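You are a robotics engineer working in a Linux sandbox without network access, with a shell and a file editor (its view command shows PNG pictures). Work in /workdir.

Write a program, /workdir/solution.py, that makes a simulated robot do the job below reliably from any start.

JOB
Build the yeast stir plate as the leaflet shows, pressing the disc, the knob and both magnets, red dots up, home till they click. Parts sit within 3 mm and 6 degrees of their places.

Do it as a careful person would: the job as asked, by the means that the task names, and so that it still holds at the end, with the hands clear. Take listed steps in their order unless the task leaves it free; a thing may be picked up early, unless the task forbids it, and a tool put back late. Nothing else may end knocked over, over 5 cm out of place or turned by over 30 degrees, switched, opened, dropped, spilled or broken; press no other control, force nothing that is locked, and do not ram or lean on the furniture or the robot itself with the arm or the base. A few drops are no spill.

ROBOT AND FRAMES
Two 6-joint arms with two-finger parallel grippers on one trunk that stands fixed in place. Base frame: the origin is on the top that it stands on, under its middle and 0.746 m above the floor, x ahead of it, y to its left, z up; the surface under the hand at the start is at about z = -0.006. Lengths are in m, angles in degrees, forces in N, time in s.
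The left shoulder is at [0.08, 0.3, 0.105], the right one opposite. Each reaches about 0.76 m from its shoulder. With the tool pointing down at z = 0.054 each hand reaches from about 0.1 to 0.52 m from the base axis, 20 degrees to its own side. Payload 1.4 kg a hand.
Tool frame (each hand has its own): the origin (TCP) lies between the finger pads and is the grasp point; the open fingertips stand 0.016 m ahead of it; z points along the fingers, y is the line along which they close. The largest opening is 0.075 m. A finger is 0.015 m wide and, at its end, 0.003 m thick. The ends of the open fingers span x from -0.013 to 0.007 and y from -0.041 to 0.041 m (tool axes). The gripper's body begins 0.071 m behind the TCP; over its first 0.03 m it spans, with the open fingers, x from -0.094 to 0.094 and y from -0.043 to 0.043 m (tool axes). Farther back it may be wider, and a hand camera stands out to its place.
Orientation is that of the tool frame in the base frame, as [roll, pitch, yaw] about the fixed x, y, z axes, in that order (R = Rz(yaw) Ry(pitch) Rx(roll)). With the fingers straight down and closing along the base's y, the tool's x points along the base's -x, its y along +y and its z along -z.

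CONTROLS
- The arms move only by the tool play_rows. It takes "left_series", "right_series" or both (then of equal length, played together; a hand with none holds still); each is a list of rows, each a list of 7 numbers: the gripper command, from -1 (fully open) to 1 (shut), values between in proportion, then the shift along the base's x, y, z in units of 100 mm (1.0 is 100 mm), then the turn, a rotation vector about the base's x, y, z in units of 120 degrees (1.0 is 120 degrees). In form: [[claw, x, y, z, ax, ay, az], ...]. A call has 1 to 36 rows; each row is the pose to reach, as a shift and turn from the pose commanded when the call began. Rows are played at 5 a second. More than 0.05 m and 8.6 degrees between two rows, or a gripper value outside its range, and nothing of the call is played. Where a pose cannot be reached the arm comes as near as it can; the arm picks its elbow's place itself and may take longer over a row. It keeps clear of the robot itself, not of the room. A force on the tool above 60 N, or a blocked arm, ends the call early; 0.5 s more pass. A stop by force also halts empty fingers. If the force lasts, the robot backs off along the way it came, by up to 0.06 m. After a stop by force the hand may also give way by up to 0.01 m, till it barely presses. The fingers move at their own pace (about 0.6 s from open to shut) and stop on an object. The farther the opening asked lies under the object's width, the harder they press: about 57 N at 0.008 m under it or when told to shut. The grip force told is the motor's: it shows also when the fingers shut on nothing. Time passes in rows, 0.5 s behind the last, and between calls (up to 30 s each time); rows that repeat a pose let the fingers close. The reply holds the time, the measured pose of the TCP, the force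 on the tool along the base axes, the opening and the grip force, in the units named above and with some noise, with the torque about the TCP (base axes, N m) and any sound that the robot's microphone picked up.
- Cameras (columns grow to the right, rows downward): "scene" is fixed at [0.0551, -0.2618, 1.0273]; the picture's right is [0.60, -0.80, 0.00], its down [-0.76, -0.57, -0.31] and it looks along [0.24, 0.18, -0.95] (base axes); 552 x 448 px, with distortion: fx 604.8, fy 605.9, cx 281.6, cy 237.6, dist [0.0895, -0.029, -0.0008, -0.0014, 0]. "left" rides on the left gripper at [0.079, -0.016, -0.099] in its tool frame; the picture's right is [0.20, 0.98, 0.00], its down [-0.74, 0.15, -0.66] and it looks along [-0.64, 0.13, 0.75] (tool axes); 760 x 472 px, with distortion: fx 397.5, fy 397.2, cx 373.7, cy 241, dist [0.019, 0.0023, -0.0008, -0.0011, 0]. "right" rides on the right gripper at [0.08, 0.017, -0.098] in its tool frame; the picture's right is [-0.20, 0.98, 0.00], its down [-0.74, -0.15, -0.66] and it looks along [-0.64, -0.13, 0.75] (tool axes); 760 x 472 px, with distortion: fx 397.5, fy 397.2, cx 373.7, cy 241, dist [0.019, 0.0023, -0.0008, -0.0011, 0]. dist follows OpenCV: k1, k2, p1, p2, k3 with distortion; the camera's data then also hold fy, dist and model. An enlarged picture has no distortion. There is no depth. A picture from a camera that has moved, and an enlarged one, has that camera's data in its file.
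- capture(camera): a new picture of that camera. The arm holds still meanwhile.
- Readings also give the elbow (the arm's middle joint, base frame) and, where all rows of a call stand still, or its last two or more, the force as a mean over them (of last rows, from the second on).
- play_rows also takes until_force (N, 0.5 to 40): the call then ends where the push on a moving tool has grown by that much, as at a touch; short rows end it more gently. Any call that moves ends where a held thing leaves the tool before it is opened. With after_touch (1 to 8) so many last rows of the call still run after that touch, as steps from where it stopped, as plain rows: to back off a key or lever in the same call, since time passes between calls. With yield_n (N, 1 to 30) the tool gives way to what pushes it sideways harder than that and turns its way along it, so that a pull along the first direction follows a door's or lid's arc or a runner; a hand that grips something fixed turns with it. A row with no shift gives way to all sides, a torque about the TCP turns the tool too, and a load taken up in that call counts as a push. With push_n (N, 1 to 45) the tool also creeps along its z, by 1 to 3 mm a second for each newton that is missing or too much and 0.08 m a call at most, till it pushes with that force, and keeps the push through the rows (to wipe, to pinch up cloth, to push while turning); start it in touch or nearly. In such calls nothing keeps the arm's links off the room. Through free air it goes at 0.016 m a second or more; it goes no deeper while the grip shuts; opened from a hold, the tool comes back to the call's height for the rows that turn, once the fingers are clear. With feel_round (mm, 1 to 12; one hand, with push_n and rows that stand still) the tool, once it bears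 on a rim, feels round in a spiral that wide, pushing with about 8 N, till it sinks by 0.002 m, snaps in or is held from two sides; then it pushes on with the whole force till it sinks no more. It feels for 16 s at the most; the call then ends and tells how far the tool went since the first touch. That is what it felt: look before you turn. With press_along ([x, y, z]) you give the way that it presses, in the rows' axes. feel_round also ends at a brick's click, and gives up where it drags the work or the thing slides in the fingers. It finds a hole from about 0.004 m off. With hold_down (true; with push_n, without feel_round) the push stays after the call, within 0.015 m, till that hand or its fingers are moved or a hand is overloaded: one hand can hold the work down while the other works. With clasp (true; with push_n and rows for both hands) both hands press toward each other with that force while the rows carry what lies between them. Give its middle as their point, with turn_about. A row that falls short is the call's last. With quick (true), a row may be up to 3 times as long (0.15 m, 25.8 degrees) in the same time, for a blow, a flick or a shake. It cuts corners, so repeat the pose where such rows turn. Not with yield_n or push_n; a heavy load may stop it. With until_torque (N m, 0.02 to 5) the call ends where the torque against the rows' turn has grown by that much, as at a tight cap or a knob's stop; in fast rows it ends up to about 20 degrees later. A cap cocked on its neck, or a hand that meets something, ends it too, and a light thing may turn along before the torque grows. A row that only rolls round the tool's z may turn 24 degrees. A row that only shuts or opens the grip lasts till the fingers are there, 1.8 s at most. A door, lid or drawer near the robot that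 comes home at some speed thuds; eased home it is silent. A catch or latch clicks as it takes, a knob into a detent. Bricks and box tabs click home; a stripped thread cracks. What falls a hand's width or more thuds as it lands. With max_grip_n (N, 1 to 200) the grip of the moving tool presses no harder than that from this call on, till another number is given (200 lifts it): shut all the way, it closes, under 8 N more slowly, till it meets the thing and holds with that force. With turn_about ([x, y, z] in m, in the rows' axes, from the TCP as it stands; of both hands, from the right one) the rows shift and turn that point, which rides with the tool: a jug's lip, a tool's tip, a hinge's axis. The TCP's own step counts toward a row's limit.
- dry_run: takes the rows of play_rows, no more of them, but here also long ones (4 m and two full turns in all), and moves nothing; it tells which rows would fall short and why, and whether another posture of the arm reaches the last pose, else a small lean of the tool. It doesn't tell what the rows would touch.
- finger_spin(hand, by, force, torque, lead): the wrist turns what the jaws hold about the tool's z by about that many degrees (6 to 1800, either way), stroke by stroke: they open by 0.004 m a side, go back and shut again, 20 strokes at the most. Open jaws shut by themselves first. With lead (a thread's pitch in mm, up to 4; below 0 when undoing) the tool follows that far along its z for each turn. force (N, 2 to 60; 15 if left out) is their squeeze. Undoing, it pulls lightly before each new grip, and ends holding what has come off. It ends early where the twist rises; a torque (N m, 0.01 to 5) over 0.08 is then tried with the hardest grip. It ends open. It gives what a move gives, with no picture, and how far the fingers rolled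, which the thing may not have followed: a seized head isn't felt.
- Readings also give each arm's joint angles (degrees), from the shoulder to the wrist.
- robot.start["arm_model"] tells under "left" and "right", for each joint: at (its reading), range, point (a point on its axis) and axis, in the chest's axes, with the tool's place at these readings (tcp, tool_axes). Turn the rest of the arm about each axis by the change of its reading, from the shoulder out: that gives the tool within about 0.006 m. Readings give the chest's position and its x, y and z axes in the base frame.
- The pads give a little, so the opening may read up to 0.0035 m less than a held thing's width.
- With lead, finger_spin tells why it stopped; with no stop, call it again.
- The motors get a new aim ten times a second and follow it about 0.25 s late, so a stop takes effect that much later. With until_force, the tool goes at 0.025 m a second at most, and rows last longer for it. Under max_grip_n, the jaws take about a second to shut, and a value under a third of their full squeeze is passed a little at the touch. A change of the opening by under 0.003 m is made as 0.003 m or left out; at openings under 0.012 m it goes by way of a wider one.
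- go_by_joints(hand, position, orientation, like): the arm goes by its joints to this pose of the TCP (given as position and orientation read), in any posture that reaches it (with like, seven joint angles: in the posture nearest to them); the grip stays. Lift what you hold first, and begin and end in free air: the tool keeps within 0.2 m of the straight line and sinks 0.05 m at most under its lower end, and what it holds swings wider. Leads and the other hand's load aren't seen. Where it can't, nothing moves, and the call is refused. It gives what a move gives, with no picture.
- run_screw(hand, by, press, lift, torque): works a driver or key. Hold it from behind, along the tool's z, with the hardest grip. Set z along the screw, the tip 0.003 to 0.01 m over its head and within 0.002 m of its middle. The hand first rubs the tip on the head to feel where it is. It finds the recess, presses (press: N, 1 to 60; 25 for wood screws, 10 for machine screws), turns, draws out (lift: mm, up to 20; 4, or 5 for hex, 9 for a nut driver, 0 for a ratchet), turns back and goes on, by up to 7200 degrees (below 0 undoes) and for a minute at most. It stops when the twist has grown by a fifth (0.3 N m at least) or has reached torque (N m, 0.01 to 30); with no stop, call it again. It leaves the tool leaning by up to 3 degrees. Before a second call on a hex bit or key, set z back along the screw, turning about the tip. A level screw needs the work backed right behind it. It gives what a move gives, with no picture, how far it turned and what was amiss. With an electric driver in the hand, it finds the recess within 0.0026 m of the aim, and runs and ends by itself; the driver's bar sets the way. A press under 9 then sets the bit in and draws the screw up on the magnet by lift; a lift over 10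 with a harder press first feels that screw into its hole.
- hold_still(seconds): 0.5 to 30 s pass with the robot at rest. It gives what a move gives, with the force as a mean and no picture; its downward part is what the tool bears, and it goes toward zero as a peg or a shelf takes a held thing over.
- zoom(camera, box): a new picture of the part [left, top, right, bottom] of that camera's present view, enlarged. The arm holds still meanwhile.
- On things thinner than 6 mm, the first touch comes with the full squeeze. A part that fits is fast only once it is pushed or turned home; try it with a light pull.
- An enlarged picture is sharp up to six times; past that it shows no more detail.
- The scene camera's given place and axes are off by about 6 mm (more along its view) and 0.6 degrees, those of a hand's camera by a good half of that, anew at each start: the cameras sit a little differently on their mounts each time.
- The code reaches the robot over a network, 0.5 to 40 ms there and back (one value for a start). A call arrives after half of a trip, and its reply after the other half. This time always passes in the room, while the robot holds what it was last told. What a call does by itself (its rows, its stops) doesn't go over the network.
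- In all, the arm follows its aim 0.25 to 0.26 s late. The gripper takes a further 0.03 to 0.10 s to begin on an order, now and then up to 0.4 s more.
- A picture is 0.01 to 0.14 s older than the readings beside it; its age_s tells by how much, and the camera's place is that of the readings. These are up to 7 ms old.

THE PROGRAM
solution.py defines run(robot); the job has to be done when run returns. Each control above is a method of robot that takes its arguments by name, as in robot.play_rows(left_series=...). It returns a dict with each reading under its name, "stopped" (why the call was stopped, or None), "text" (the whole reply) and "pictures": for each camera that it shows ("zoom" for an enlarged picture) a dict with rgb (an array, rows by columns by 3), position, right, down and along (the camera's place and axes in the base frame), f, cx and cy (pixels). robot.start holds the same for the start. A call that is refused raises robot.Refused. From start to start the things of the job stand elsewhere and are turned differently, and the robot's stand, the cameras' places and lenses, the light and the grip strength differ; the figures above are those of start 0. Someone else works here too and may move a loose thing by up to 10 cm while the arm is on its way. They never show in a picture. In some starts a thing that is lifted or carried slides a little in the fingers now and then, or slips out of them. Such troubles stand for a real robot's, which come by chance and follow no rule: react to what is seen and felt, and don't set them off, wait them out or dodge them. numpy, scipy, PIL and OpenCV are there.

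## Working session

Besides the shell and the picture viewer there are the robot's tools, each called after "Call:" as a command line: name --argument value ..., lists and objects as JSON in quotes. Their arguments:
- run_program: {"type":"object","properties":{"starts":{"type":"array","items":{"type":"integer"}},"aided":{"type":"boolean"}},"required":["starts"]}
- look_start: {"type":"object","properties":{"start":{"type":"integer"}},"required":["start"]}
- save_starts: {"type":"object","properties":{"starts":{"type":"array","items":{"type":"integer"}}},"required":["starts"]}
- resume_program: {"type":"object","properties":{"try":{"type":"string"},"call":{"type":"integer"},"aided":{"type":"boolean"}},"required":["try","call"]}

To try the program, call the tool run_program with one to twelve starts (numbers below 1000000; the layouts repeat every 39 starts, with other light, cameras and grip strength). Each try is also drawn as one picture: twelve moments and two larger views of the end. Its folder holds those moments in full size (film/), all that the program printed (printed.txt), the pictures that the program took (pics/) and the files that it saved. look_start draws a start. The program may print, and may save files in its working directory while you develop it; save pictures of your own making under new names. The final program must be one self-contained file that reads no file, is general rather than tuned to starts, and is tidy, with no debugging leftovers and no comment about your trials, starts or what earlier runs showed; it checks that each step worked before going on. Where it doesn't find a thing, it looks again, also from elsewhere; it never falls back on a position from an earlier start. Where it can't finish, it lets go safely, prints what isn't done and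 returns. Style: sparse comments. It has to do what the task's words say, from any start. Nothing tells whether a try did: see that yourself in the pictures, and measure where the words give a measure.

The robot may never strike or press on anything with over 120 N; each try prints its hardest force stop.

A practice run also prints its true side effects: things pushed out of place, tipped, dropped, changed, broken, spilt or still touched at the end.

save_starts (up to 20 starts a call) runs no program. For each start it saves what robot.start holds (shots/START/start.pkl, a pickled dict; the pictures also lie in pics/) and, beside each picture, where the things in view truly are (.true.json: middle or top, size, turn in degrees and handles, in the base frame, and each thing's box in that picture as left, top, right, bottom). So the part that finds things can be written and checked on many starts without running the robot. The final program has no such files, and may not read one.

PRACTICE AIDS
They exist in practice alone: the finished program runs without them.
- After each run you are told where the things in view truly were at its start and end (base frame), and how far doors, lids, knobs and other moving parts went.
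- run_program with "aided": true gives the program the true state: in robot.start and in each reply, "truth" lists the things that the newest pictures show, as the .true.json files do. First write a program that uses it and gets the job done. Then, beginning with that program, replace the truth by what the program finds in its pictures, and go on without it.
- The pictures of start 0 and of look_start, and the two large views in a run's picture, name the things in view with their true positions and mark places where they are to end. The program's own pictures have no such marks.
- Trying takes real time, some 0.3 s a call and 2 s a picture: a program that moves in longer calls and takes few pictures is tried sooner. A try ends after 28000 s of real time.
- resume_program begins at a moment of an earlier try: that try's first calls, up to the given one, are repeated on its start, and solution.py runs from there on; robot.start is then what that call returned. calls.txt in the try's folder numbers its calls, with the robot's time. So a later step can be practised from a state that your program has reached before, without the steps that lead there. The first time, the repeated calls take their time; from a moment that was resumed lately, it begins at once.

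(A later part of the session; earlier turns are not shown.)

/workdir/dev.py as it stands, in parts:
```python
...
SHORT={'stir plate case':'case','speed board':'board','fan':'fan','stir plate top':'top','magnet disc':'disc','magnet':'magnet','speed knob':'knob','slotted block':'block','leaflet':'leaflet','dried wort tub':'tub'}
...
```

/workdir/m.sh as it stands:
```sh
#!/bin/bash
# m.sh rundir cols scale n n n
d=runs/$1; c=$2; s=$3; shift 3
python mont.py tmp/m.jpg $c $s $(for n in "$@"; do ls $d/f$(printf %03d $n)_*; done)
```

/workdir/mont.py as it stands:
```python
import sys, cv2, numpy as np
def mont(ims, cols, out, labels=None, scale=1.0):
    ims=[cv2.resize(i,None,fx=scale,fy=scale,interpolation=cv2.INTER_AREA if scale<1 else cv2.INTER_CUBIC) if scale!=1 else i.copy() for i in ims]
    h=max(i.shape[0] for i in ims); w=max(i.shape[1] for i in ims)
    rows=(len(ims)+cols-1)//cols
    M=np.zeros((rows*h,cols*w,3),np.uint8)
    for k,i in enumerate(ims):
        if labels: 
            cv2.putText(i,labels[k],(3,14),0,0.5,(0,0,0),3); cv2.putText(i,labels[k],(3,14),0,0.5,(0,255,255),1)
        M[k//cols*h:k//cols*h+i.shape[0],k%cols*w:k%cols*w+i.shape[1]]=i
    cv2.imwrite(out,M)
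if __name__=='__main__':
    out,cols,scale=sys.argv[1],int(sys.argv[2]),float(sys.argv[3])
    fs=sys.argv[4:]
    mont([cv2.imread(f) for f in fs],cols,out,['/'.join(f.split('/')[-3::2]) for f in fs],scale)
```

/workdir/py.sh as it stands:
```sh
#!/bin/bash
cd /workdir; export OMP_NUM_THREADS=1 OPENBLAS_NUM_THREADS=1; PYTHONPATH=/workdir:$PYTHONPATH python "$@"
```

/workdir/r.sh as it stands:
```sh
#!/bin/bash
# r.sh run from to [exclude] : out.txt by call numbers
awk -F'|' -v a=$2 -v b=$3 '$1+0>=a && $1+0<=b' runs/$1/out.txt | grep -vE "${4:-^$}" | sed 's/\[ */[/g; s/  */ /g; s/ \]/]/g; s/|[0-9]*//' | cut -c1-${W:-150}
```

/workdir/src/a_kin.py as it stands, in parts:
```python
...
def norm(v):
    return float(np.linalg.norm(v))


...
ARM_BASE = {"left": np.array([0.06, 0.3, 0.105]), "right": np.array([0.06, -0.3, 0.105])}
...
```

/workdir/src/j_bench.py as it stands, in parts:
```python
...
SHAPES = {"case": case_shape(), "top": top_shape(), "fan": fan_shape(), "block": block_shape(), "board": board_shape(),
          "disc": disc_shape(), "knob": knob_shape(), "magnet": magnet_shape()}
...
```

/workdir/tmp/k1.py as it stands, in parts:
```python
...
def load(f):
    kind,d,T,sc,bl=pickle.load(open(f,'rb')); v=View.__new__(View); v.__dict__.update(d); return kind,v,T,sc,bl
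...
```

```bash
cd /workdir && sed -n 1,158p src/a_kin.py | grep -vE '^\s*$' | sed -n 55,140p; grep -n "def knob_shape" -A12 src/c_shapes.py; grep -n "def hand_balls" -B30 -A22 src/f_room.py | grep -vE '^[0-9]+-\s*$' | cut -d- -f2-
```

```text
    """Poses that lead from A to B in steps no longer than that."""
    shift, turn = gap(A, B)
    count = int(max(norm(shift) / step, norm(turn) / angle)) + 1
    return [blend(A, B, (k + 1) / count) for k in range(count)]
# -------------------------------------------------------------- kinematics
ARM_BASE = {"left": np.array([0.06, 0.3, 0.105]), "right": np.array([0.06, -0.3, 0.105])}
SHOULDER, UPPER_ARM, WRIST_LINK = 0.02, 0.264, 0.074
FOREARM, FOREARM_BEND = np.hypot(0.245, 0.06), np.arctan2(0.06, 0.245)
WRIST_TO_TCP = np.array([0.044, 0, 0.1663])
TOOL_AT_ZERO = np.array([[0, 0, 1], [0, 1, 0], [-1, 0, 0.]])
JOINT_LOW = np.radians([-148, -88, -74, -88, -88, -118])
JOINT_HIGH = np.radians([148, 118, 85, 88, 88, 118])
def joints_from_reading(hand, angles):
    q = np.radians(np.array(angles)[[0, 1, 3, 4, 5, 6]] - [0, 0, 90, 0, 90, 0])
    return q * [-1, 1, 1, 1, -1, -1] if hand == "left" else q
def read_pose(reply, hand):
    return pose(reply[hand + "_position"],
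                Rotation.from_euler("xyz", reply[hand + "_orientation"], degrees=True).as_matrix())
def chain(hand, q):
    """Tool pose, and a point on each joint's axis with that axis."""
    R1 = rot(EZ * q[0])
    out, side = R1[:, 0], R1[:, 1]
    shoulder = ARM_BASE[hand] + SHOULDER * out
    elbow = shoulder + UPPER_ARM * (np.sin(q[1]) * out + np.cos(q[1]) * EZ)
    slope = q[1] + q[2] - FOREARM_BEND
    knuckle = elbow + FOREARM * (np.cos(slope) * out - np.sin(slope) * EZ)
    R4 = R1 @ rot(EY * (q[1] + q[2] + q[3]))
    wrist = knuckle + WRIST_LINK * R4[:, 0]
    R = R4 @ rot(-EZ * q[4]) @ rot(EX * q[5]) @ TOOL_AT_ZERO
    points = np.array([ARM_BASE[hand], shoulder, elbow, knuckle, wrist, wrist])
    axes = np.array([EZ, side, side, side, -R4[:, 2], R[:, 2]])
    return pose(wrist + R @ WRIST_TO_TCP, R), points, axes
def solve_joints(hand, T, stretch=False):
    """Elbow-up joint angles for a tool pose, or None out of reach."""
    R = T[:3, :3]
    w = T[:3, 3] - R @ WRIST_TO_TCP - ARM_BASE[hand]
    q0 = np.arctan2(w[1], w[0])
    M = rot(-EZ * q0) @ R @ TOOL_AT_ZERO.T
    pitch = np.arctan2(-M[2, 0], M[0, 0])
    r = np.hypot(w[0], w[1]) - SHOULDER - WRIST_LINK * np.cos(pitch)
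    z = w[2] + WRIST_LINK * np.sin(pitch)
    d = min(np.hypot(r, z), UPPER_ARM + FOREARM - 1e-6 * stretch)
    if not 0.05 < d < UPPER_ARM + FOREARM:
        return None
    q1 = np.arctan2(r, z) - np.arccos((UPPER_ARM ** 2 + d * d - FOREARM ** 2) / (2 * UPPER_ARM * d))
    inner = np.arccos((UPPER_ARM ** 2 + FOREARM ** 2 - d * d) / (2 * UPPER_ARM * FOREARM))
    q2 = np.pi / 2 - inner + FOREARM_BEND
    return np.array([q0, q1, q2, wrap(pitch - q1 - q2), -np.arcsin(np.clip(M[1, 0], -1, 1)),
                     np.arctan2(-M[1, 2], M[1, 1])])
def joint_margin(q):
    return -1.0 if q is None else float(np.minimum(q - JOINT_LOW, JOINT_HIGH - q).min())
def pointing_down(yaw, tilt=0.0):
    """Tool axes with the fingers down; a tilt above 0 swings them away from the camera's side."""
    return rot(EZ * yaw) @ np.diag([-1.0, 1, -1]) @ rot(-EY * tilt)
203:def knob_shape():
204-    shoulder, top = 16.9, 19
205-    s = Shape(1.5)
206-    s.cone(0, 0, 0, shoulder, 13.9, 13.55)
207-    s.cone(0, 0, shoulder, top, 13.55, 12, 0)
208-    for z, radius in ((0, 13.9), (shoulder, 13.55), (top, 12)):
209-        s.ring(0, 0, z, radius, 0.5)
210-    s.ring(0, 0, 19.35, 9, step=1)
211-    s.painted((-5, 0, 5), (-5, 0, 5), (top,))
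212-    return s
213-
214-
215-MAGNET_RADIUS, MAGNET_HEIGHT, DOT_RADIUS = 6 * MM, 15 * MM, 4.5 * MM
ROOMY = 30 * MM
FINGER_SECTIONS = np.array([(16.4, -6, 2.5), (10, -13, 4), (-2, -25, 7), (-17, -42, 16), (-24, -50, 20), (-40, -88, 27)])
def box_corners(x0, x1, y0, y1, z0, z1):
    return np.array([(x, y, z) for x in (x0, x1) for y in (y0, y1) for z in (z0, z1)], float)
def post_corners(x, y, radius, top):
    a = np.arange(10) * np.pi / 5
    return np.array([(x + radius * np.cos(b), y + radius * np.sin(b), z) for b in a for z in (-0.02, top)])
def finger_balls():
    """Balls (x, y, z, radius) over one finger's skin, with y from its inner face."""
    balls = []
    for z in (16.4, 13.5, 10.5, 7.5, 4.5, 1.5, -2, -5.5, -9, -13, -17, -21, -25, -30, -35, -40):
        back, thick = (np.interp(-z, -FINGER_SECTIONS[:, 0], FINGER_SECTIONS[:, k]) for k in (1, 2))
        radius = (16.4 - z) / 20
        for x in np.linspace(back, 7, 5):
            balls.append((x, thick * (0.5 if x == back else 1), z, radius))
        balls += [(back, 0, z, radius), (7, 0, z, radius)]
    return np.array(balls) * MM
FINGER_BALLS = finger_balls()
PALM_BALLS = np.array([(x, y, -58, 22) for x in (-74, -42, -10) for y in (-30, 0, 30)]
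                      + [(-44, 0, z, 36) for z in (-95, -130)]) * MM
35:def hand_balls(hand, opening):
    """Balls that cover the gripper and its camera, in the tool's frame."""
    finger = FINGER_BALLS + [0, opening / 2, 0, 0]
    side = 18 if hand == "right" else -18
    camera = [(87, side, -107, 19)] + [(x, side / 2, -116, 13) for x in (5, 25, 45, 65)]
    return np.vstack([finger, finger * [1, -1, 1, 1], PALM_BALLS, np.array(camera) * MM])
def link_balls(hand, q):
    """Balls that cover the upper arm (the first six), the forearm and the wrist, in the base frame."""
    _, (_, shoulder, elbow, knuckle, wrist, _), axes = chain(hand, q)
    crook = elbow + 0.06 * rot(-axes[2] * (np.pi / 2 - FOREARM_BEND)) @ unit(knuckle - elbow)
    balls = [(*(shoulder + t * (elbow - shoulder)), 0.042) for t in np.linspace(0, 1, 6)]
    balls += [(*(crook + t * (knuckle - crook)), 0.045) for t in np.linspace(0, 1, 6)]
    return np.array(balls + [(*wrist, 0.04), (*(wrist - 0.05 * axes[4]), 0.04)])
def moved_balls(T, balls):
    return np.column_stack([apply(T, balls[:, :3]), balls[:, 3]])
def hand_hulls(T, opening):
    """Corners of convex pieces round the fingers and the palm, to tell what they hide."""
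```

```bash
cd /workdir && for f in $(grep -l DRAG runs/0[23][0-48]*/out.txt); do echo $f; grep -E "dragged|DRAG" $f | sed 's/  */ /g' | cut -c1-70 | paste - - ; done; cat dev.py | head -60; ls shots | wc -l
```

```text
runs/028_start13/out.txt
428|491 DRAG top right 6.421 [-0.07 -0.07 0. ]	446|521 dragged [-64.19 -66.61 -1.33] [2.7 1.6 1.2]
runs/028_start6/out.txt
498|581 DRAG knob right 7.361 [-0.12 -0.03 0. ]	518|609 dragged [-117.95 -30.46 -12.25] [ 2.3 0.6 -0.5]
524|613 DRAG knob right 6.615 [-0.12 -0.03 0. ]	528|617 DRAG knob right 6.991 [-0.12 -0.03 0. ]
542|642 dragged [-117.34 -31.39 -6.54] [ 2.4 1.2 -1.1]	560|654 DRAG knob right 6.392 [-0.12 -0.03 0. ]
570|677 dragged [-118.5 -32.02 -4.76] [-0.1 1. -0.9]	576|681 DRAG knob right 6.225 [-0.12 -0.03 0. ]
589|701 dragged [-117.38 -28.87 -9.08] [ 2.2 0.2 -1. ]	595|705 DRAG knob right 6.133 [-0.12 -0.03 0. ]
607|725 dragged [-117.51 -29.52 -9.12] [ 2.8 0.8 -0.3]	613|729 DRAG knob right 6.001 [-0.12 -0.03 0. ]
624|748 dragged [-117.39 -29.6 -7.11] [-5.3 0.2 -0.7]	630|752 DRAG knob right 5.869 [-0.12 -0.03 0. ]
641|770 dragged [-118.62 -29.83 -7.03] [ 1.6 1.3 -0.2]	
runs/028_start8/out.txt
150|189 DRAG fan left 2.776 [-0.1 0.06 0. ]	165|212 dragged [-93.76 61.02 0.18] [1.4 0.6 2.5]
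runs/030_start18/out.txt
403|455 DRAG top right 4.688 [-0.12 -0.03 0. ]	429|493 dragged [-97.53 -26.05 -10.36] [4.5 0.7 1.6]
435|498 DRAG top right 4.467 [-0.12 -0.03 0. ]	456|525 dragged [-100.74 -27.92 -10.71] [4.5 0.4 1. ]
547|621 DRAG knob left 6.365 [-0.12 0.03 0. ]	572|652 dragged [-104.78 26.94 -1.43] [ 1.9 -1.1 2.2]
runs/030_start2/out.txt
278|335 DRAG magnet left 1.855 [ 0.05 -0.09 0. ]	296|364 dragged [ 41.5 -70.52 -10.31] [-0.6 4. 2.5]
runs/030_start8/out.txt
106|132 DRAG fan left 2.778 [-0.1 0.06 0. ]	126|156 dragged [-89.81 60.66 -0.71] [2.2 0.7 3.4]
runs/031_start6/out.txt
509|539 DRAG knob right 7.364 [-0.12 -0.03 0. ]	537|571 dragged [-106.64 -29.01 -4.37] [ 6.5 1.3 -0.5]
runs/032_start13/out.txt
410|464 DRAG top right 6.221 [-0.08 -0.08 0. ]	431|493 dragged [-74.78 -79.8 -2.86] [3.1 1.4 2.7]
runs/032_start8/out.txt
114|130 DRAG fan left 2.766 [-0.1 0.06 0. ]	133|153 dragged [-90.85 60.7 -0.49] [3. 1.1 4.9]
import sys,glob,pickle,os
import numpy as np, cv2
from mont import mont
np.set_printoptions(precision=2,suppress=True,linewidth=170)
for f in sorted(glob.glob('/workdir/src/[a-w]_*.py')): exec(compile(open(f).read(),f,'exec'))
exec(compile(open('/workdir/src/x_dev.py').read(),'x_dev','exec')); DBG['out']=sys.stdout; DBG['save']=False
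def draw(view,items,blockers=(),crop=None,size=None,gamma=0.65):
    """items: (shape,T,scale). crop=True: around the first item"""
    im=(255*(view.rgb[...,::-1]/255.)**gamma).astype(np.uint8)
    x0=y0=0;k=1.0
    if crop:
        uv=view.project(apply(items[0][1],items[0][0].corners*items[0][2]))
        uv=np.clip(uv,0,view.size)
        c=(uv.min(0)+uv.max(0))/2;h=max((uv.max(0)-uv.min(0)).max()/2*crop,10)
        x0,y0=c-h;k=size/(2*h)
        im=cv2.warpAffine(im,np.array([[k,0,-k*x0],[0,k,-k*y0]]),(size,size),flags=cv2.INTER_CUBIC)
    im=np.ascontiguousarray(im)
    for j,(shape,T,scale) in enumerate(items):
        p=visible_edges(view,shape,T,scale,blockers)[0]
        for u in (view.project(p)-[x0,y0])*k:
            cv2.circle(im,(int(u[0]*16),int(u[1]*16)),11,[(0,255,0),(0,255,255),(255,0,255),(255,255,0)][j%4],-1,cv2.LINE_AA,4)
    return im
def readT(r,h): return pose(r[h+'_position'],Rotation.from_euler('xyz',r[h+'_orientation'],degrees=True).as_matrix())
SHORT={'stir plate case':'case','speed board':'board','fan':'fan','stir plate top':'top','magnet disc':'disc','magnet':'magnet','speed knob':'knob','slotted block':'block','leaflet':'leaflet','dried wort tub':'tub'}
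def true_scale(tr):
    v=[];
    for t in tr:
        n=SHORT.get(t['name'])
        for i,d in {'case':[(0,128),(1,178),(2,50)],'fan':[(0,60)],'board':[(0,56),(2,36)],'block':[(0,80),(1,44)],'top':[(0,128)]}.get(n,[]):
            v.append(((t['size'][i]*1000-.5)/d,(t['size'][i]*1000+.5)/d))
    v=np.array(v); return (v[:,0].max()+v[:,1].min())/2
def true_pose(t,sc):
    T=flat_pose(*t['centre'][:2],t['foot_top_z'][0],t['yaw']*DEG)
    if 'case' in t['name']: T=T@pose((0,25*MM*sc,0))
    return T
def fingers(T,w):
    out=[]
    for a in(-1,1):
        out.append(hull_planes(np.array([(x,a*(w/2*1000+y),z) for x,y,z in[(8,-1,17),(-6,-1,17),(8,4,17),(-6,4,17),(8,-1,-70),(-88,-1,-70),(8,30,-70),(-88,30,-70),(8,30,-40),(-88,30,-40),(-88,-1,-40)]])*MM,3*MM))
    out.append(hull_planes(np.array([(x,y,z) for x in(-90,9) for y in (-50,50) for z in(-42,-90)])*MM,2*MM))
    return moved_solids(T,out)
40
```

```bash
cd /workdir && ls runs/035_start45/film; ls runs/035_start45/pics | grep -E "^6(4|7)"; python mont.py tmp/m.jpg 2 0.8 runs/035_start45/film/$(ls runs/035_start45/film | sed -n 8p) runs/035_start45/film/$(ls runs/035_start45/film | sed -n 9p) runs/035_start45/film/$(ls runs/035_start45/film | sed -n 10p)  runs/035_start45/film/$(ls runs/035_start45/film | sed -n 7p)
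```

```text
00_0s.png
01_36s.png
02_89s.png
03_141s.png
04_257s.png
05_414s.png
06_567s.png
07_752s.png
08_926s.png
09_1144s.png
10_1405s.png
11_1703s.png
640_zoom.json
640_zoom.png
641_zoom.json
641_zoom.png
643_zoom.json
643_zoom.png
646_zoom.json
646_zoom.png
672_zoom.json
672_zoom.png
```

View /workdir/tmp/m.jpg

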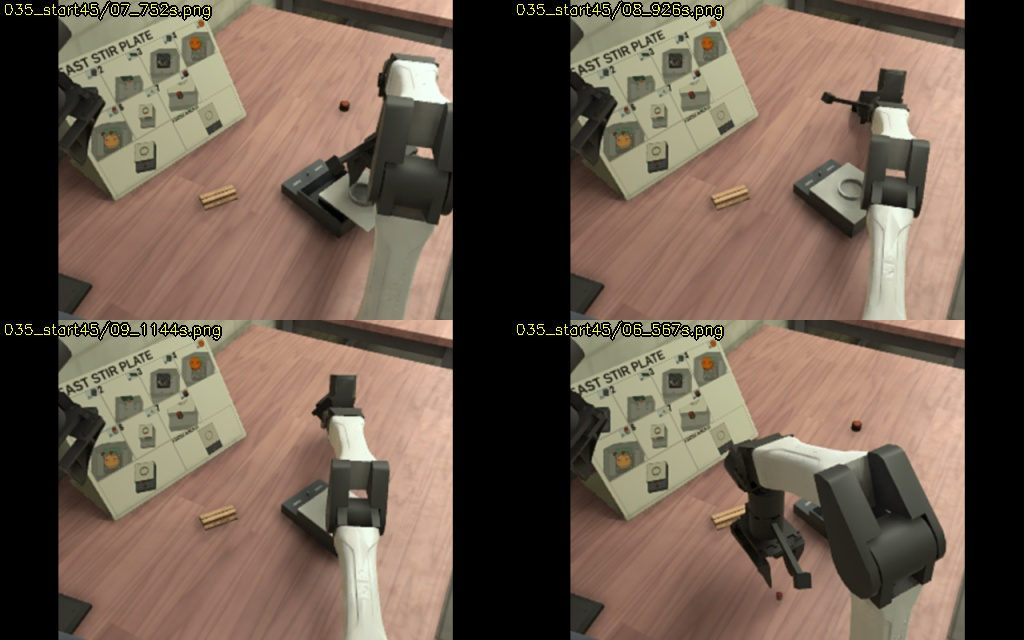

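```bash
cd /workdir && cat > tmp/d1.py <<'E'
from dev import *
import json
rows={}
for s in range(20):
    tr={}
    for f in glob.glob(f'shots/{s}/pics/*.true.json'):
        j=json.load(open(f)); j=j if isinstance(j,list) else j.get('things',j)
        for t in j: tr[(t['name'],tuple(t['centre']))]=t
    for t in tr.values():
        k=SHORT.get(t['name']); d=min(norm((np.array(t['centre'])-b)[:2]) for b in ARM_BASE.values())
        rows.setdefault(k,[]).append((round(d,3),s))
for k,v in rows.items():
    if k in SHAPES: v.sort(); print(k,[(float(a),b) for a,b in v[:2]],[(float(a),b) for a,b in v[-6:]])
E
./py.sh tmp/d1.py; grep -n "def fan_shape" -A32 src/c_shapes.py | cut -d- -f2-; grep -n "def top_shape" -A16 src/c_shapes.py| cut -d- -f2-; grep -n "def disc_shape" -A14 src/c_shapes.py| cut -d- -f2-
```

```text
case [(0.228, 14), (0.244, 19)] [(0.345, 7), (0.386, 8), (0.388, 13), (0.416, 6), (0.424, 9), (0.482, 18)]
board [(0.243, 7), (0.248, 9)] [(0.417, 2), (0.418, 17), (0.422, 5), (0.456, 12), (0.471, 16), (0.56, 8)]
fan [(0.123, 10), (0.126, 12)] [(0.374, 9), (0.385, 16), (0.404, 2), (0.424, 15), (0.468, 4), (0.578, 8)]
top [(0.142, 2), (0.185, 14)] [(0.396, 1), (0.401, 9), (0.438, 7), (0.601, 6), (0.653, 18), (0.7, 13)]
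disc [(0.18, 2), (0.181, 7)] [(0.354, 6), (0.361, 12), (0.378, 14), (0.396, 1), (0.424, 8), (0.443, 11)]
magnet [(0.114, 2), (0.138, 17)] [(0.451, 3), (0.456, 4), (0.473, 14), (0.476, 18), (0.479, 8), (0.519, 8)]
knob [(0.267, 1), (0.309, 3)] [(0.465, 16), (0.474, 17), (0.531, 13), (0.535, 9), (0.715, 18), (0.745, 6)]
block [(0.243, 7), (0.248, 9)] [(0.417, 2), (0.418, 17), (0.422, 5), (0.456, 12), (0.471, 16), (0.56, 8)]
157:def fan_shape():
    half, top, hub = 30, 18, 17.5
    s = Shape(2)
    s.prism(square(half), 0, top)
    s.path(square(half), top)
    s.path(square(half), 0, 0.6)
    s.uprights(square(half), 0, top)
    for x, y in square(24):
        s.ring(x, y, top, 2.7, step=1.2)
    s.ring(0, 0, top, 28.2, 0.7, 3)
    s.cone(0, 0, 0, hub, 12.8, 12.8, 0)
    s.ring(0, 0, hub, 12.8, 0.4, 3)
    s.cone(0, 0, hub, 21.8, 2.5, 2.5, step=1)
    s.cone(0, 0, 21.8, 23.5, 2.5, 1.5, step=1)
    s.ring(0, 0, 23.5, 1.5, step=1)
    s.painted((-27, -9, 9, 27), (-27, -9, 9, 27), (top,))
    return s


def disc_shape():
    radius, top = 24, 12
    s = Shape(2)
    s.cone(0, 0, 0, top, radius, radius)
    s.ring(0, 0, 0, radius, 0.7)
    s.ring(0, 0, top, radius)
    for a in (-1, 1):
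        s.ring(a * 14.5, 0, top, 6.25, step=1.2)
    s.painted((-6, 0, 6), (-18, -9, 0, 9, 18), (top,))
    return s


def top_shape():
    half, under, face, top, ring = 64, 6.5, 8.8, 20, 28.9
188:def top_shape():
    half, under, face, top, ring = 64, 6.5, 8.8, 20, 28.9
    s = Shape(3)
    s.prism(square(half), under, face)
    s.path(square(half), face)
    s.path(square(half), under, 0.4, 6)
    s.cone(0, 0, face, top, ring, ring, 0.5)
    s.ring(0, 0, top, ring)
    s.ring(0, 0, top, 24.8)
    s.ring(0, 0, face, ring, 0.5)
    s.prism(square(59.5), 0, under)
    s.painted((-55, -35, 35, 55), (-55, -20, 20, 55), (face,))
    return s


def knob_shape():
    shoulder, top = 16.9, 19
176:def disc_shape():
    radius, top = 24, 12
    s = Shape(2)
    s.cone(0, 0, 0, top, radius, radius)
    s.ring(0, 0, 0, radius, 0.7)
    s.ring(0, 0, top, radius)
    for a in (-1, 1):
        s.ring(a * 14.5, 0, top, 6.25, step=1.2)
    s.painted((-6, 0, 6), (-18, -9, 0, 9, 18), (top,))
    return s


def top_shape():
    half, under, face, top, ring = 64, 6.5, 8.8, 20, 28.9
    s = Shape(3)
```

```bash
cd /workdir && W=130 ./r.sh 030_start18 403 466 "low |fit f.* (case|block|fan|knob|disc)|register" | head -40; W=130 ./r.sh 032_start13 410 440 "low |fit f.* (case|block|fan|knob|disc)|register" | head -12;  grep -n "class Obstacle" -A32 src/f_room.py | cut -d- -f2-
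```

```text
403 SEATED magnet [0.15 0.03 -0.16] [-0. -0.05 -0.] True
403 TRUTH magnet(-14.7,0.1 z34.4 yaw0 tilt0) magnet(14.0,-0.2 z34.4 yaw-71 tilt0)
403 fit f135 magnet 0.95 n103 1.0
403 DRAG top right 4.688 [-0.12 -0.03 0.]
406 fit f136 top 0.86 n263 1.0
428 lowered [0.42 -0.15 -1.23] [-12. -4.3 2.6]
429 dragged [-97.53 -26.05 -10.36] [4.5 0.7 1.6]
433 fit f137 top 0.39 n107 0.729
434 fit f138 top 0.42 n113 0.67
435 fit f139 top 0.84 n230 1.0
435 state s=1.046 z=-5.5 case(-2,9,2) top(1,14,2) fan(-2,9,2) block(1,7,2) board(-2,7,-178) disc(-2,9,2) knob(-3,12,-0) magnet(-1,
435 REPLAN the top is not where it was
435 DRAG top right 4.467 [-0.12 -0.03 0.]
437 fit f140 top 0.88 n271 1.0
455 lowered [0.24 0.09 -0.88] [-1.6 -0.2 2.4]
456 dragged [-100.74 -27.92 -10.71] [4.5 0.4 1.]
460 fit f141 top 0.38 n104 0.685
461 fit f142 top 0.35 n98 0.752
462 fit f143 top 0.43 n64 0.915
462 fit f144 top 0.82 n232 1.0
462 state s=1.046 z=-5.3 case(-2,10,2) top(3,13,2) fan(-2,9,2) block(1,7,2) board(-2,7,-178) disc(-2,9,2) knob(-3,12,0) magnet(-1,
462 REPLAN the top is not where it was
462 transfer top 2 25 0.541
462 CARRY top right 3.535 [0.41 -0.12 -0.01]
464 fit f145 top 0.92 n193 1.0
464 pick top [0.89 -1.52 1.82] [-0. 0. -1.02]
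410 SEATED magnet [0.09 0.02 -0.14] [-0.31 -0.1 0.01] True
410 TRUTH magnet(-16.1,-0.6 z33.9 yaw55 tilt0) magnet(13.2,-0.8 z33.9 yaw27 tilt0)
410 fit f141 magnet 0.97 n106 1.0
410 DRAG top right 6.221 [-0.08 -0.08 0.]
412 fit f142 top 0.95 n225 1.0
430 lowered [0.87 0.7 -0.51] [13.4 4. 0.8]
431 dragged [-74.78 -79.8 -2.86] [3.1 1.4 2.7]
435 fit f143 top 0.90 n226 1.0
435 transfer top 9 25 0.447
435 CARRY top right 3.019 [0.16 -0.06 -0.]
437 fit f144 top 0.90 n228 1.0
437 pick top [1.79 4. 0.83] [0. 0. 0.16]
77:class Obstacle:
    """Convex solids to keep a margin from."""

    def __init__(self, corners, margin, solids=None):
        self.solids = solids or [hull_planes(corners)]
        self.planes = np.concatenate(self.solids)
        self.first = np.cumsum([0] + [len(s) for s in self.solids[:-1]])
        self.corners, self.margin = corners, margin
        self.middle, self.half = (corners.max(0) + corners.min(0)) / 2, np.ptp(corners, axis=0) / 2

    def clearance(self, balls, least=ROOMY):
        near = balls[(np.abs(balls[:, :3] - self.middle) - self.half).max(1) - balls[:, 3] < least + self.margin]
        if not len(near):
            return least
        heights = np.maximum.reduceat(near[:, :3] @ self.planes[:, :3].T + self.planes[:, 3], self.first, axis=1)
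        return min(float((heights.min(1) - near[:, 3]).min()) - self.margin, least)


def clearance(obstacles, balls, least=ROOMY):
    for obstacle in obstacles:
        least = obstacle.clearance(balls, least)
    return least


def stand_obstacles(T):
    """The arms' feet and the camera's pole."""
    pieces = [(post_corners(0, 0, 0.053, 0.06), 5), (post_corners(0, 0, 0.04, 0.6), 18)]
    for x, y, _ in ARM_BASE.values():
        plates = [box_corners(x - a, x + a, y - b, y + b, -0.02, z) for a, b, z in ((0.045, 0.11, 0), (0.036, 0.1, 0.012))]
        pieces += [(np.vstack(plates), 1), (post_corners(x, y, 0.05, 0.15), 15)]
    return [Obstacle(apply(T, corners), margin * MM) for corners, margin in pieces]
```

```bash
cd /workdir && ls runs/035_start17/pics | grep -E "^1[3-6].*png" | tr '\n' ' '; python mont.py tmp/m.jpg 2 0.65 runs/035_start17/pics/{130,142,145}_zoom.png runs/035_start17/pics/185_*.png
```

```text
135_zoom.png 148_zoom.png 150_zoom.png 153_zoom.png 156_zoom.png 157_zoom.png 158_zoom.png 159_zoom.png 160_zoom.png 161_zoom.png 162_zoom.png 163_zoom.png 164_zoom.png 166_zoom.png [ WARN:0@0.007] global loadsave.cpp:275 findDecoder imread_('runs/035_start17/pics/130_zoom.png'): can't open/read file: check file path/integrity
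[ WARN:0@0.007] global loadsave.cpp:275 findDecoder imread_('runs/035_start17/pics/142_zoom.png'): can't open/read file: check file path/integrity
[ WARN:0@0.007] global loadsave.cpp:275 findDecoder imread_('runs/035_start17/pics/145_zoom.png'): can't open/read file: check file path/integrity
Traceback (most recent call last):
  File "/workdir/mont.py", line 15, in <module>
    mont([cv2.imread(f) for f in fs],cols,out,['/'.join(f.split('/')[-3::2]) for f in fs],scale)
    ~~~~^^^^^^^^^^^^^^^^^^^^^^^^^^^^^^^^^^^^^^^^^^^^^^^^^^^^^^^^^^^^^^^^^^^^^^^^^^^^^^^^^^^^^^^^
  File "/workdir/mont.py", line 3, in mont
    ims=[cv2.resize(i,None,fx=scale,fy=scale,interpolation=cv2.INTER_AREA if scale<1 else cv2.INTER_CUBIC) if scale!=1 else i.copy() for i in ims]
         ~~~~~~~~~~^^^^^^^^^^^^^^^^^^^^^^^^^^^^^^^^^^^^^^^^^^^^^^^^^^^^^^^^^^^^^^^^^^^^^^^^^^^^^^^^^^^^^^^
cv2.error: OpenCV(4.12.0) /io/opencv/modules/imgproc/src/resize.cpp:4208: error: (-215:Assertion failed) !ssize.empty() in function 'resize'
```

View /workdir/tmp/m.jpg

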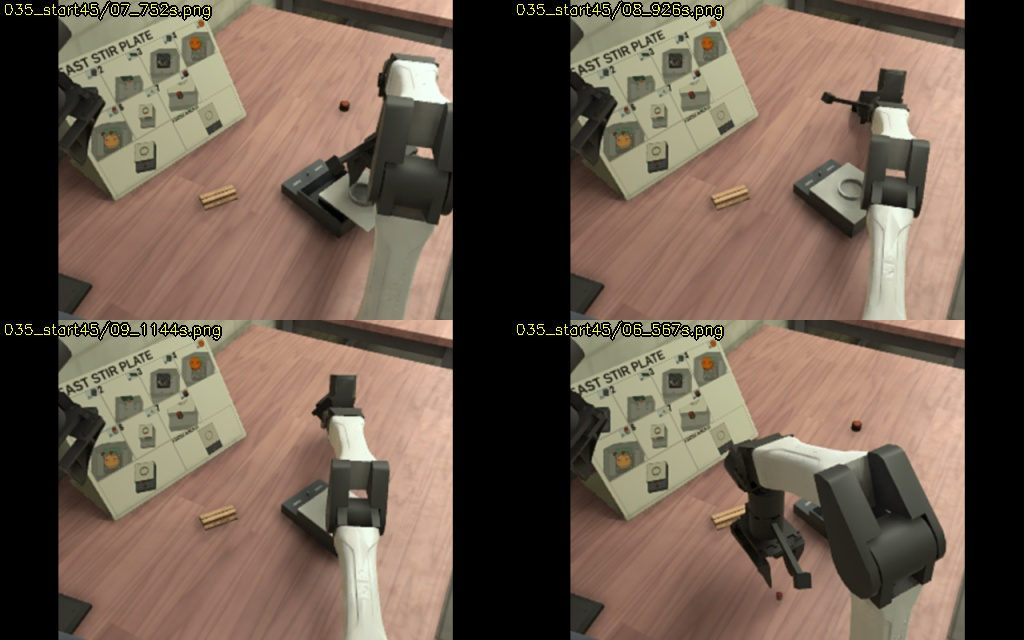

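```bash
cd /workdir && rm tmp/m.jpg; python mont.py tmp/m.jpg 2 0.6 runs/035_start17/pics/{135,150,153,160}_zoom.png
```

```text
(no output)
```

View /workdir/tmp/m.jpg

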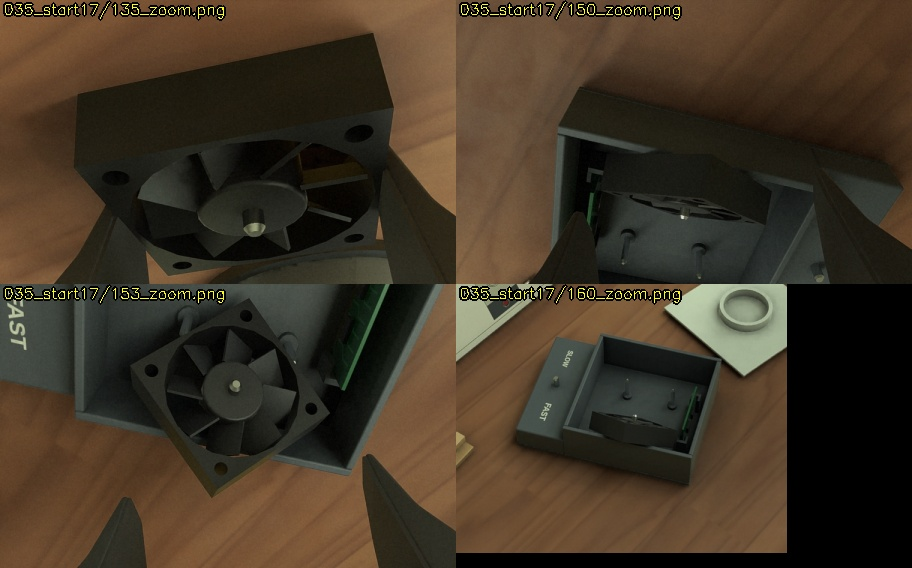

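```bash
cd /workdir && ls runs/035_start17/pics | grep -E "^1[6-9].*png" | tr '\n' ' '; sed -n 138,153p runs/035_start17/calls.txt | cut -c1-110;  ./m.sh 035_start17 4 0.6 50 51 54 85
```

```text
160_zoom.png 161_zoom.png 162_zoom.png 163_zoom.png 164_zoom.png 166_zoom.png 170_zoom.png 181_zoom.png 182_zoom.png 183_zoom.png 184_zoom.png 185_zoom.png 186_zoom.png 187_zoom.png 188_zoom.png 189_zoom.png 192_left.png 194_left.png 196_left.png 199_left.png 138 190.1 s zoom
139 190.2 s zoom
140 190.2 s zoom
141 197.3 s play_rows
142 197.4 s zoom
143 198.5 s play_rows
144 200.0 s play_rows
145 200.1 s zoom
146 201.6 s play_rows
147 202.4 s play_rows
148 203.1 s play_rows
149 203.9 s play_rows
150 205.8 s play_rows
151 207.9 s play_rows
152 208.9 s play_rows
153 210.4 s play_rows
```

View /workdir/tmp/m.jpg

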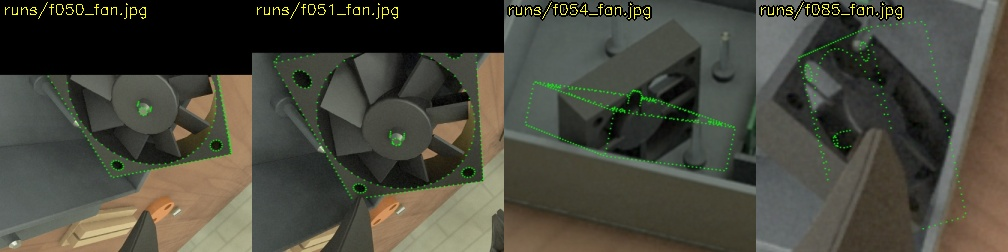

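```bash
cd /workdir && grep -vE '^\s*$' src/g_leaflet.py; grep -n "class Palette" -A48 src/i_spot.py | cut -d- -f2- | grep -vE '^\s*$'; head -22 src/a_kin.py; grep -h "leaflet" runs/03[0-5]*/out.txt | awk '$1 ~ /^0\|/ {print $NF}' | sort -n | head -8 | tr '\n' ' '
```

```text
# ------------------------------------------------------------- the leaflet
LEAFLET_PRINT = np.array([[int(c) for c in row] for row in """
    87778777888789999999 88888798988999899998 89898899989989898888 98449987999635785256 96359865697535765356
    98589666696666865567 79997799988999699999 96568997899788899999 75445886788646789999 65445875887656689989
    87778888887766888888 89997778888887668888 89985668888887668888 89963488888887458888 88887688877777557777
    """.split()], float)
LEAFLET_RUN, LEAFLET_RISE, LEAFLET_DEPTH = 0.39, 0.61, 0.458
def open_mask(view, hulls):
    """Pixels that none of the hulls, each given by its corners, covers."""
    mask = np.ones(view.rgb.shape[:2], np.uint8)
    for corners in hulls:
        ahead = corners[(corners - view.T[:3, 3]) @ view.T[:3, 2] > 0.01]
        if len(ahead) > 2:
            cv2.fillConvexPoly(mask, cv2.convexHull(view.project(ahead).astype(np.int32)), 0)
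    return mask
class Fixture:
    """Something that stays put. It keeps its place in a picture as that picture's camera gets better known."""
    def __init__(self, world, view, T):
        self.world, self.camera, self.seen = world, (view.source, view.given), inv(view.T) @ T
    @property
    def T(self):
        T = self.world.camera(*self.camera) @ self.seen
        return flat_pose(*T[:2, 3], 0, yaw_of(T))
class Leaflet(Fixture):
    def __init__(self, world, view, x, y, yaw, width):
        super().__init__(world, view, flat_pose(x, y, 0, yaw))
        self.width = width
    def corners(self):
        profile = ((0, -0.05), (0, 0.02), (LEAFLET_RUN, LEAFLET_RISE + 0.02), (LEAFLET_DEPTH, LEAFLET_RISE),
                   (LEAFLET_DEPTH, -0.05))
        return apply(self.T, self.width * np.array([(a, *p) for a in (-0.5, 0.5) for p in profile]))
    def wall(self):
        return apply(self.T, box_corners(-0.9, 0.9, self.width * LEAFLET_DEPTH, 1, -1, 1))
def find_leaflet(view, mask, table):
    """Middle of the lower edge (x, y), yaw and width of the leaflet, and how well its print matches."""
    shades = np.pad(LEAFLET_PRINT, ((0, 1), (1, 1)), constant_values=3)
    rows, columns = np.indices(shades.shape).reshape(2, -1)
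    used = (rows > 8) | (columns % 21 > 0)
    up, shades = 1 - (rows[used] + 0.5) / 15, shades.ravel()[used]
    face = np.column_stack([(columns[used] - 10.5) / 20, up * LEAFLET_RUN, up * LEAFLET_RISE])
    paper = view.rgb.min(2).astype(np.float32)
    per_m = view.focal[0] / norm(view.T[:3, 3] - [0.58, 0, 0.1])
    def match(image, places, yaw, width):
        local = apply(inv(view.T) @ flat_pose(0, 0, table, yaw), face * width) + (places @ view.T[:2, :3])[:, None]
        sampled = cv2.remap(image, view.pixels(local.astype(np.float32)).astype(np.float32), None, cv2.INTER_LINEAR)
        seen, weight = sampled[..., 0], sampled[..., 1]
        count = weight.sum(1, keepdims=True) + 1e-6
        a, b = (v - (v * weight).sum(1, keepdims=True) / count for v in (seen, shades))
        spread = np.sqrt(((a * a + 30) * weight).sum(1) * (b * b * weight).sum(1)) + 1e-6
        return (a * b * weight).sum(1) / spread * np.minimum(count[:, 0] / 150, 1) ** 0.5
    coarse, fine = (np.dstack([cv2.GaussianBlur(paper, (0, 0), blur * per_m), mask]) for blur in (9 * MM, 5 * MM))
    places = level_shifts(0.5, 0.018)[:, :2] * [1, 1.1] + [0.45, 0]
    places = places[(places[:, 0] > 0.2) & (places[:, 0] < 0.8)]
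    guesses = []
    for yaw in np.radians(np.arange(-210, 31, 6)):
        scores = match(coarse, places, yaw, 0.415)
        guesses.append((scores.max(), *places[scores.argmax()], yaw, 0.415))
    def misfit(v):
        return -match(fine, v[None, :2], v[2], v[3])[0] + 10 * (v[3] - 0.415) ** 2
    steps = np.vstack([np.zeros(4), np.diag([0.01, 0.01, 0.05, 0.015])])
    best = min((optimize.minimize(misfit, guess[1:], method="Nelder-Mead", options=dict(
        initial_simplex=guess[1:] + steps, xatol=1e-3, fatol=1e-3)) for guess in sorted(guesses)[-6:]),
        key=lambda result: result.fun)
    return best.x, -best.fun
42:class Palette:
    """What paper and the table's wood look like in one camera."""
    def __init__(self):
        self.paper, self.wood, self.paper_seen = np.array([0.06, -0.11]), None, 2000
    def learn(self, view, mask, leaflet, table):
        printed = 1 - open_mask(view, [leaflet])
        paper = log_colours(view.rgb[cv2.erode(mask & printed, np.ones((25, 25))) > 0])
        if len(paper) > self.paper_seen:
            self.paper_seen = len(paper)
            self.paper = np.median(paper[paper[:, 2] >= np.median(paper[:, 2]), :2], axis=0)
        points = table_grid(0.01, table)[5:50, 25:-25]
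        uv = view.project(points)
        bare = (sample(mask & (1 - printed), uv) > 0) & ((points - view.T[:3, 3]) @ view.T[:3, 2] > 0.05)
        if bare.sum() > 150:
            wood = log_colours(sample(view.rgb, uv)[bare])
            warmth = wood[:, 0] - wood[:, 1]
            self.wood = np.median(wood[warmth >= np.percentile(warmth, 35)], axis=0)
    def cues(self, view):
        """A function that tells for pixels how much they look like each of the kit's colours, from 0 to 1."""
        smooth, size, wood = cv2.GaussianBlur(view.rgb, (0, 0), 1), view.size, self.wood
        if wood is None:
            wood = np.array([*(self.paper + [0.22, -0.35]), np.median(log_colours(smooth[::4, ::4])[..., 2])])
        paper, wood_tint = self.paper.astype(np.float32), wood[:2] - self.paper
        def at(uv):
            colours = log_colours(sample(smooth, np.clip(uv, 0, size - 1)))
            tint = colours[..., :2] - paper
            red, blue, light = tint[..., 0], tint[..., 1], colours[..., 2] - wood[2]
            green = ramp(red, -0.03, -0.15) * ramp(blue, -0.1, -0.22)
            grey = ramp(tint @ wood_tint / max(wood_tint @ wood_tint, 0.03), 0.72, 0.42) * (1 - green)
            redness = red + 0.4 * blue
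            return {"green": green, "grey": grey, "slate": grey * ramp(light, 0.5, 0.3), "white": grey * ramp(light, -0.1, 0.2),
                    "black": ramp(light, -0.25, -0.55) * (1 - green), "red": ramp(redness, 0.4, 0.6), "redness": redness,
                    "orange": ramp(red - wood_tint[0], 0.08, 0.18) * ramp(red - blue, 0.55, 0.75),
                    "glint": np.maximum(grey, ramp(redness, 0.4, 0.6))}
        return at
def blobs(view, cue, mask, z, core, ring, fill):
    """Places at the height z where a colour fills a disc and keeps out of a ring round it; radii in mm."""
    step = np.clip(core / 5, 2, 8)
    points = table_grid(step * MM, z)
    uv, rays = view.project(points), points - view.T[:3, 3]
    valid = sample(mask, uv) * (rays @ view.T[:3, 2] > 0.05) * (unit(rays)[..., 2] < -0.2).astype(np.float32)
    shown = np.vstack([cue(rows) for rows in np.array_split(uv, 8)]) * valid
import copy
import itertools
import re
import time
from collections import namedtuple
from contextlib import suppress

import cv2
import numpy as np
from scipy import ndimage, optimize
from scipy.spatial import ConvexHull
from scipy.spatial.transform import Rotation

MM = 1e-3
DEG = np.pi / 180
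EX, EY, EZ = np.eye(3)
HANDS = ("left", "right")


# ---------------------------------------------------------------- geometry

def unit(v):
0.612 0.612 0.612 0.79 0.838 0.838 0.848 0.848 
```

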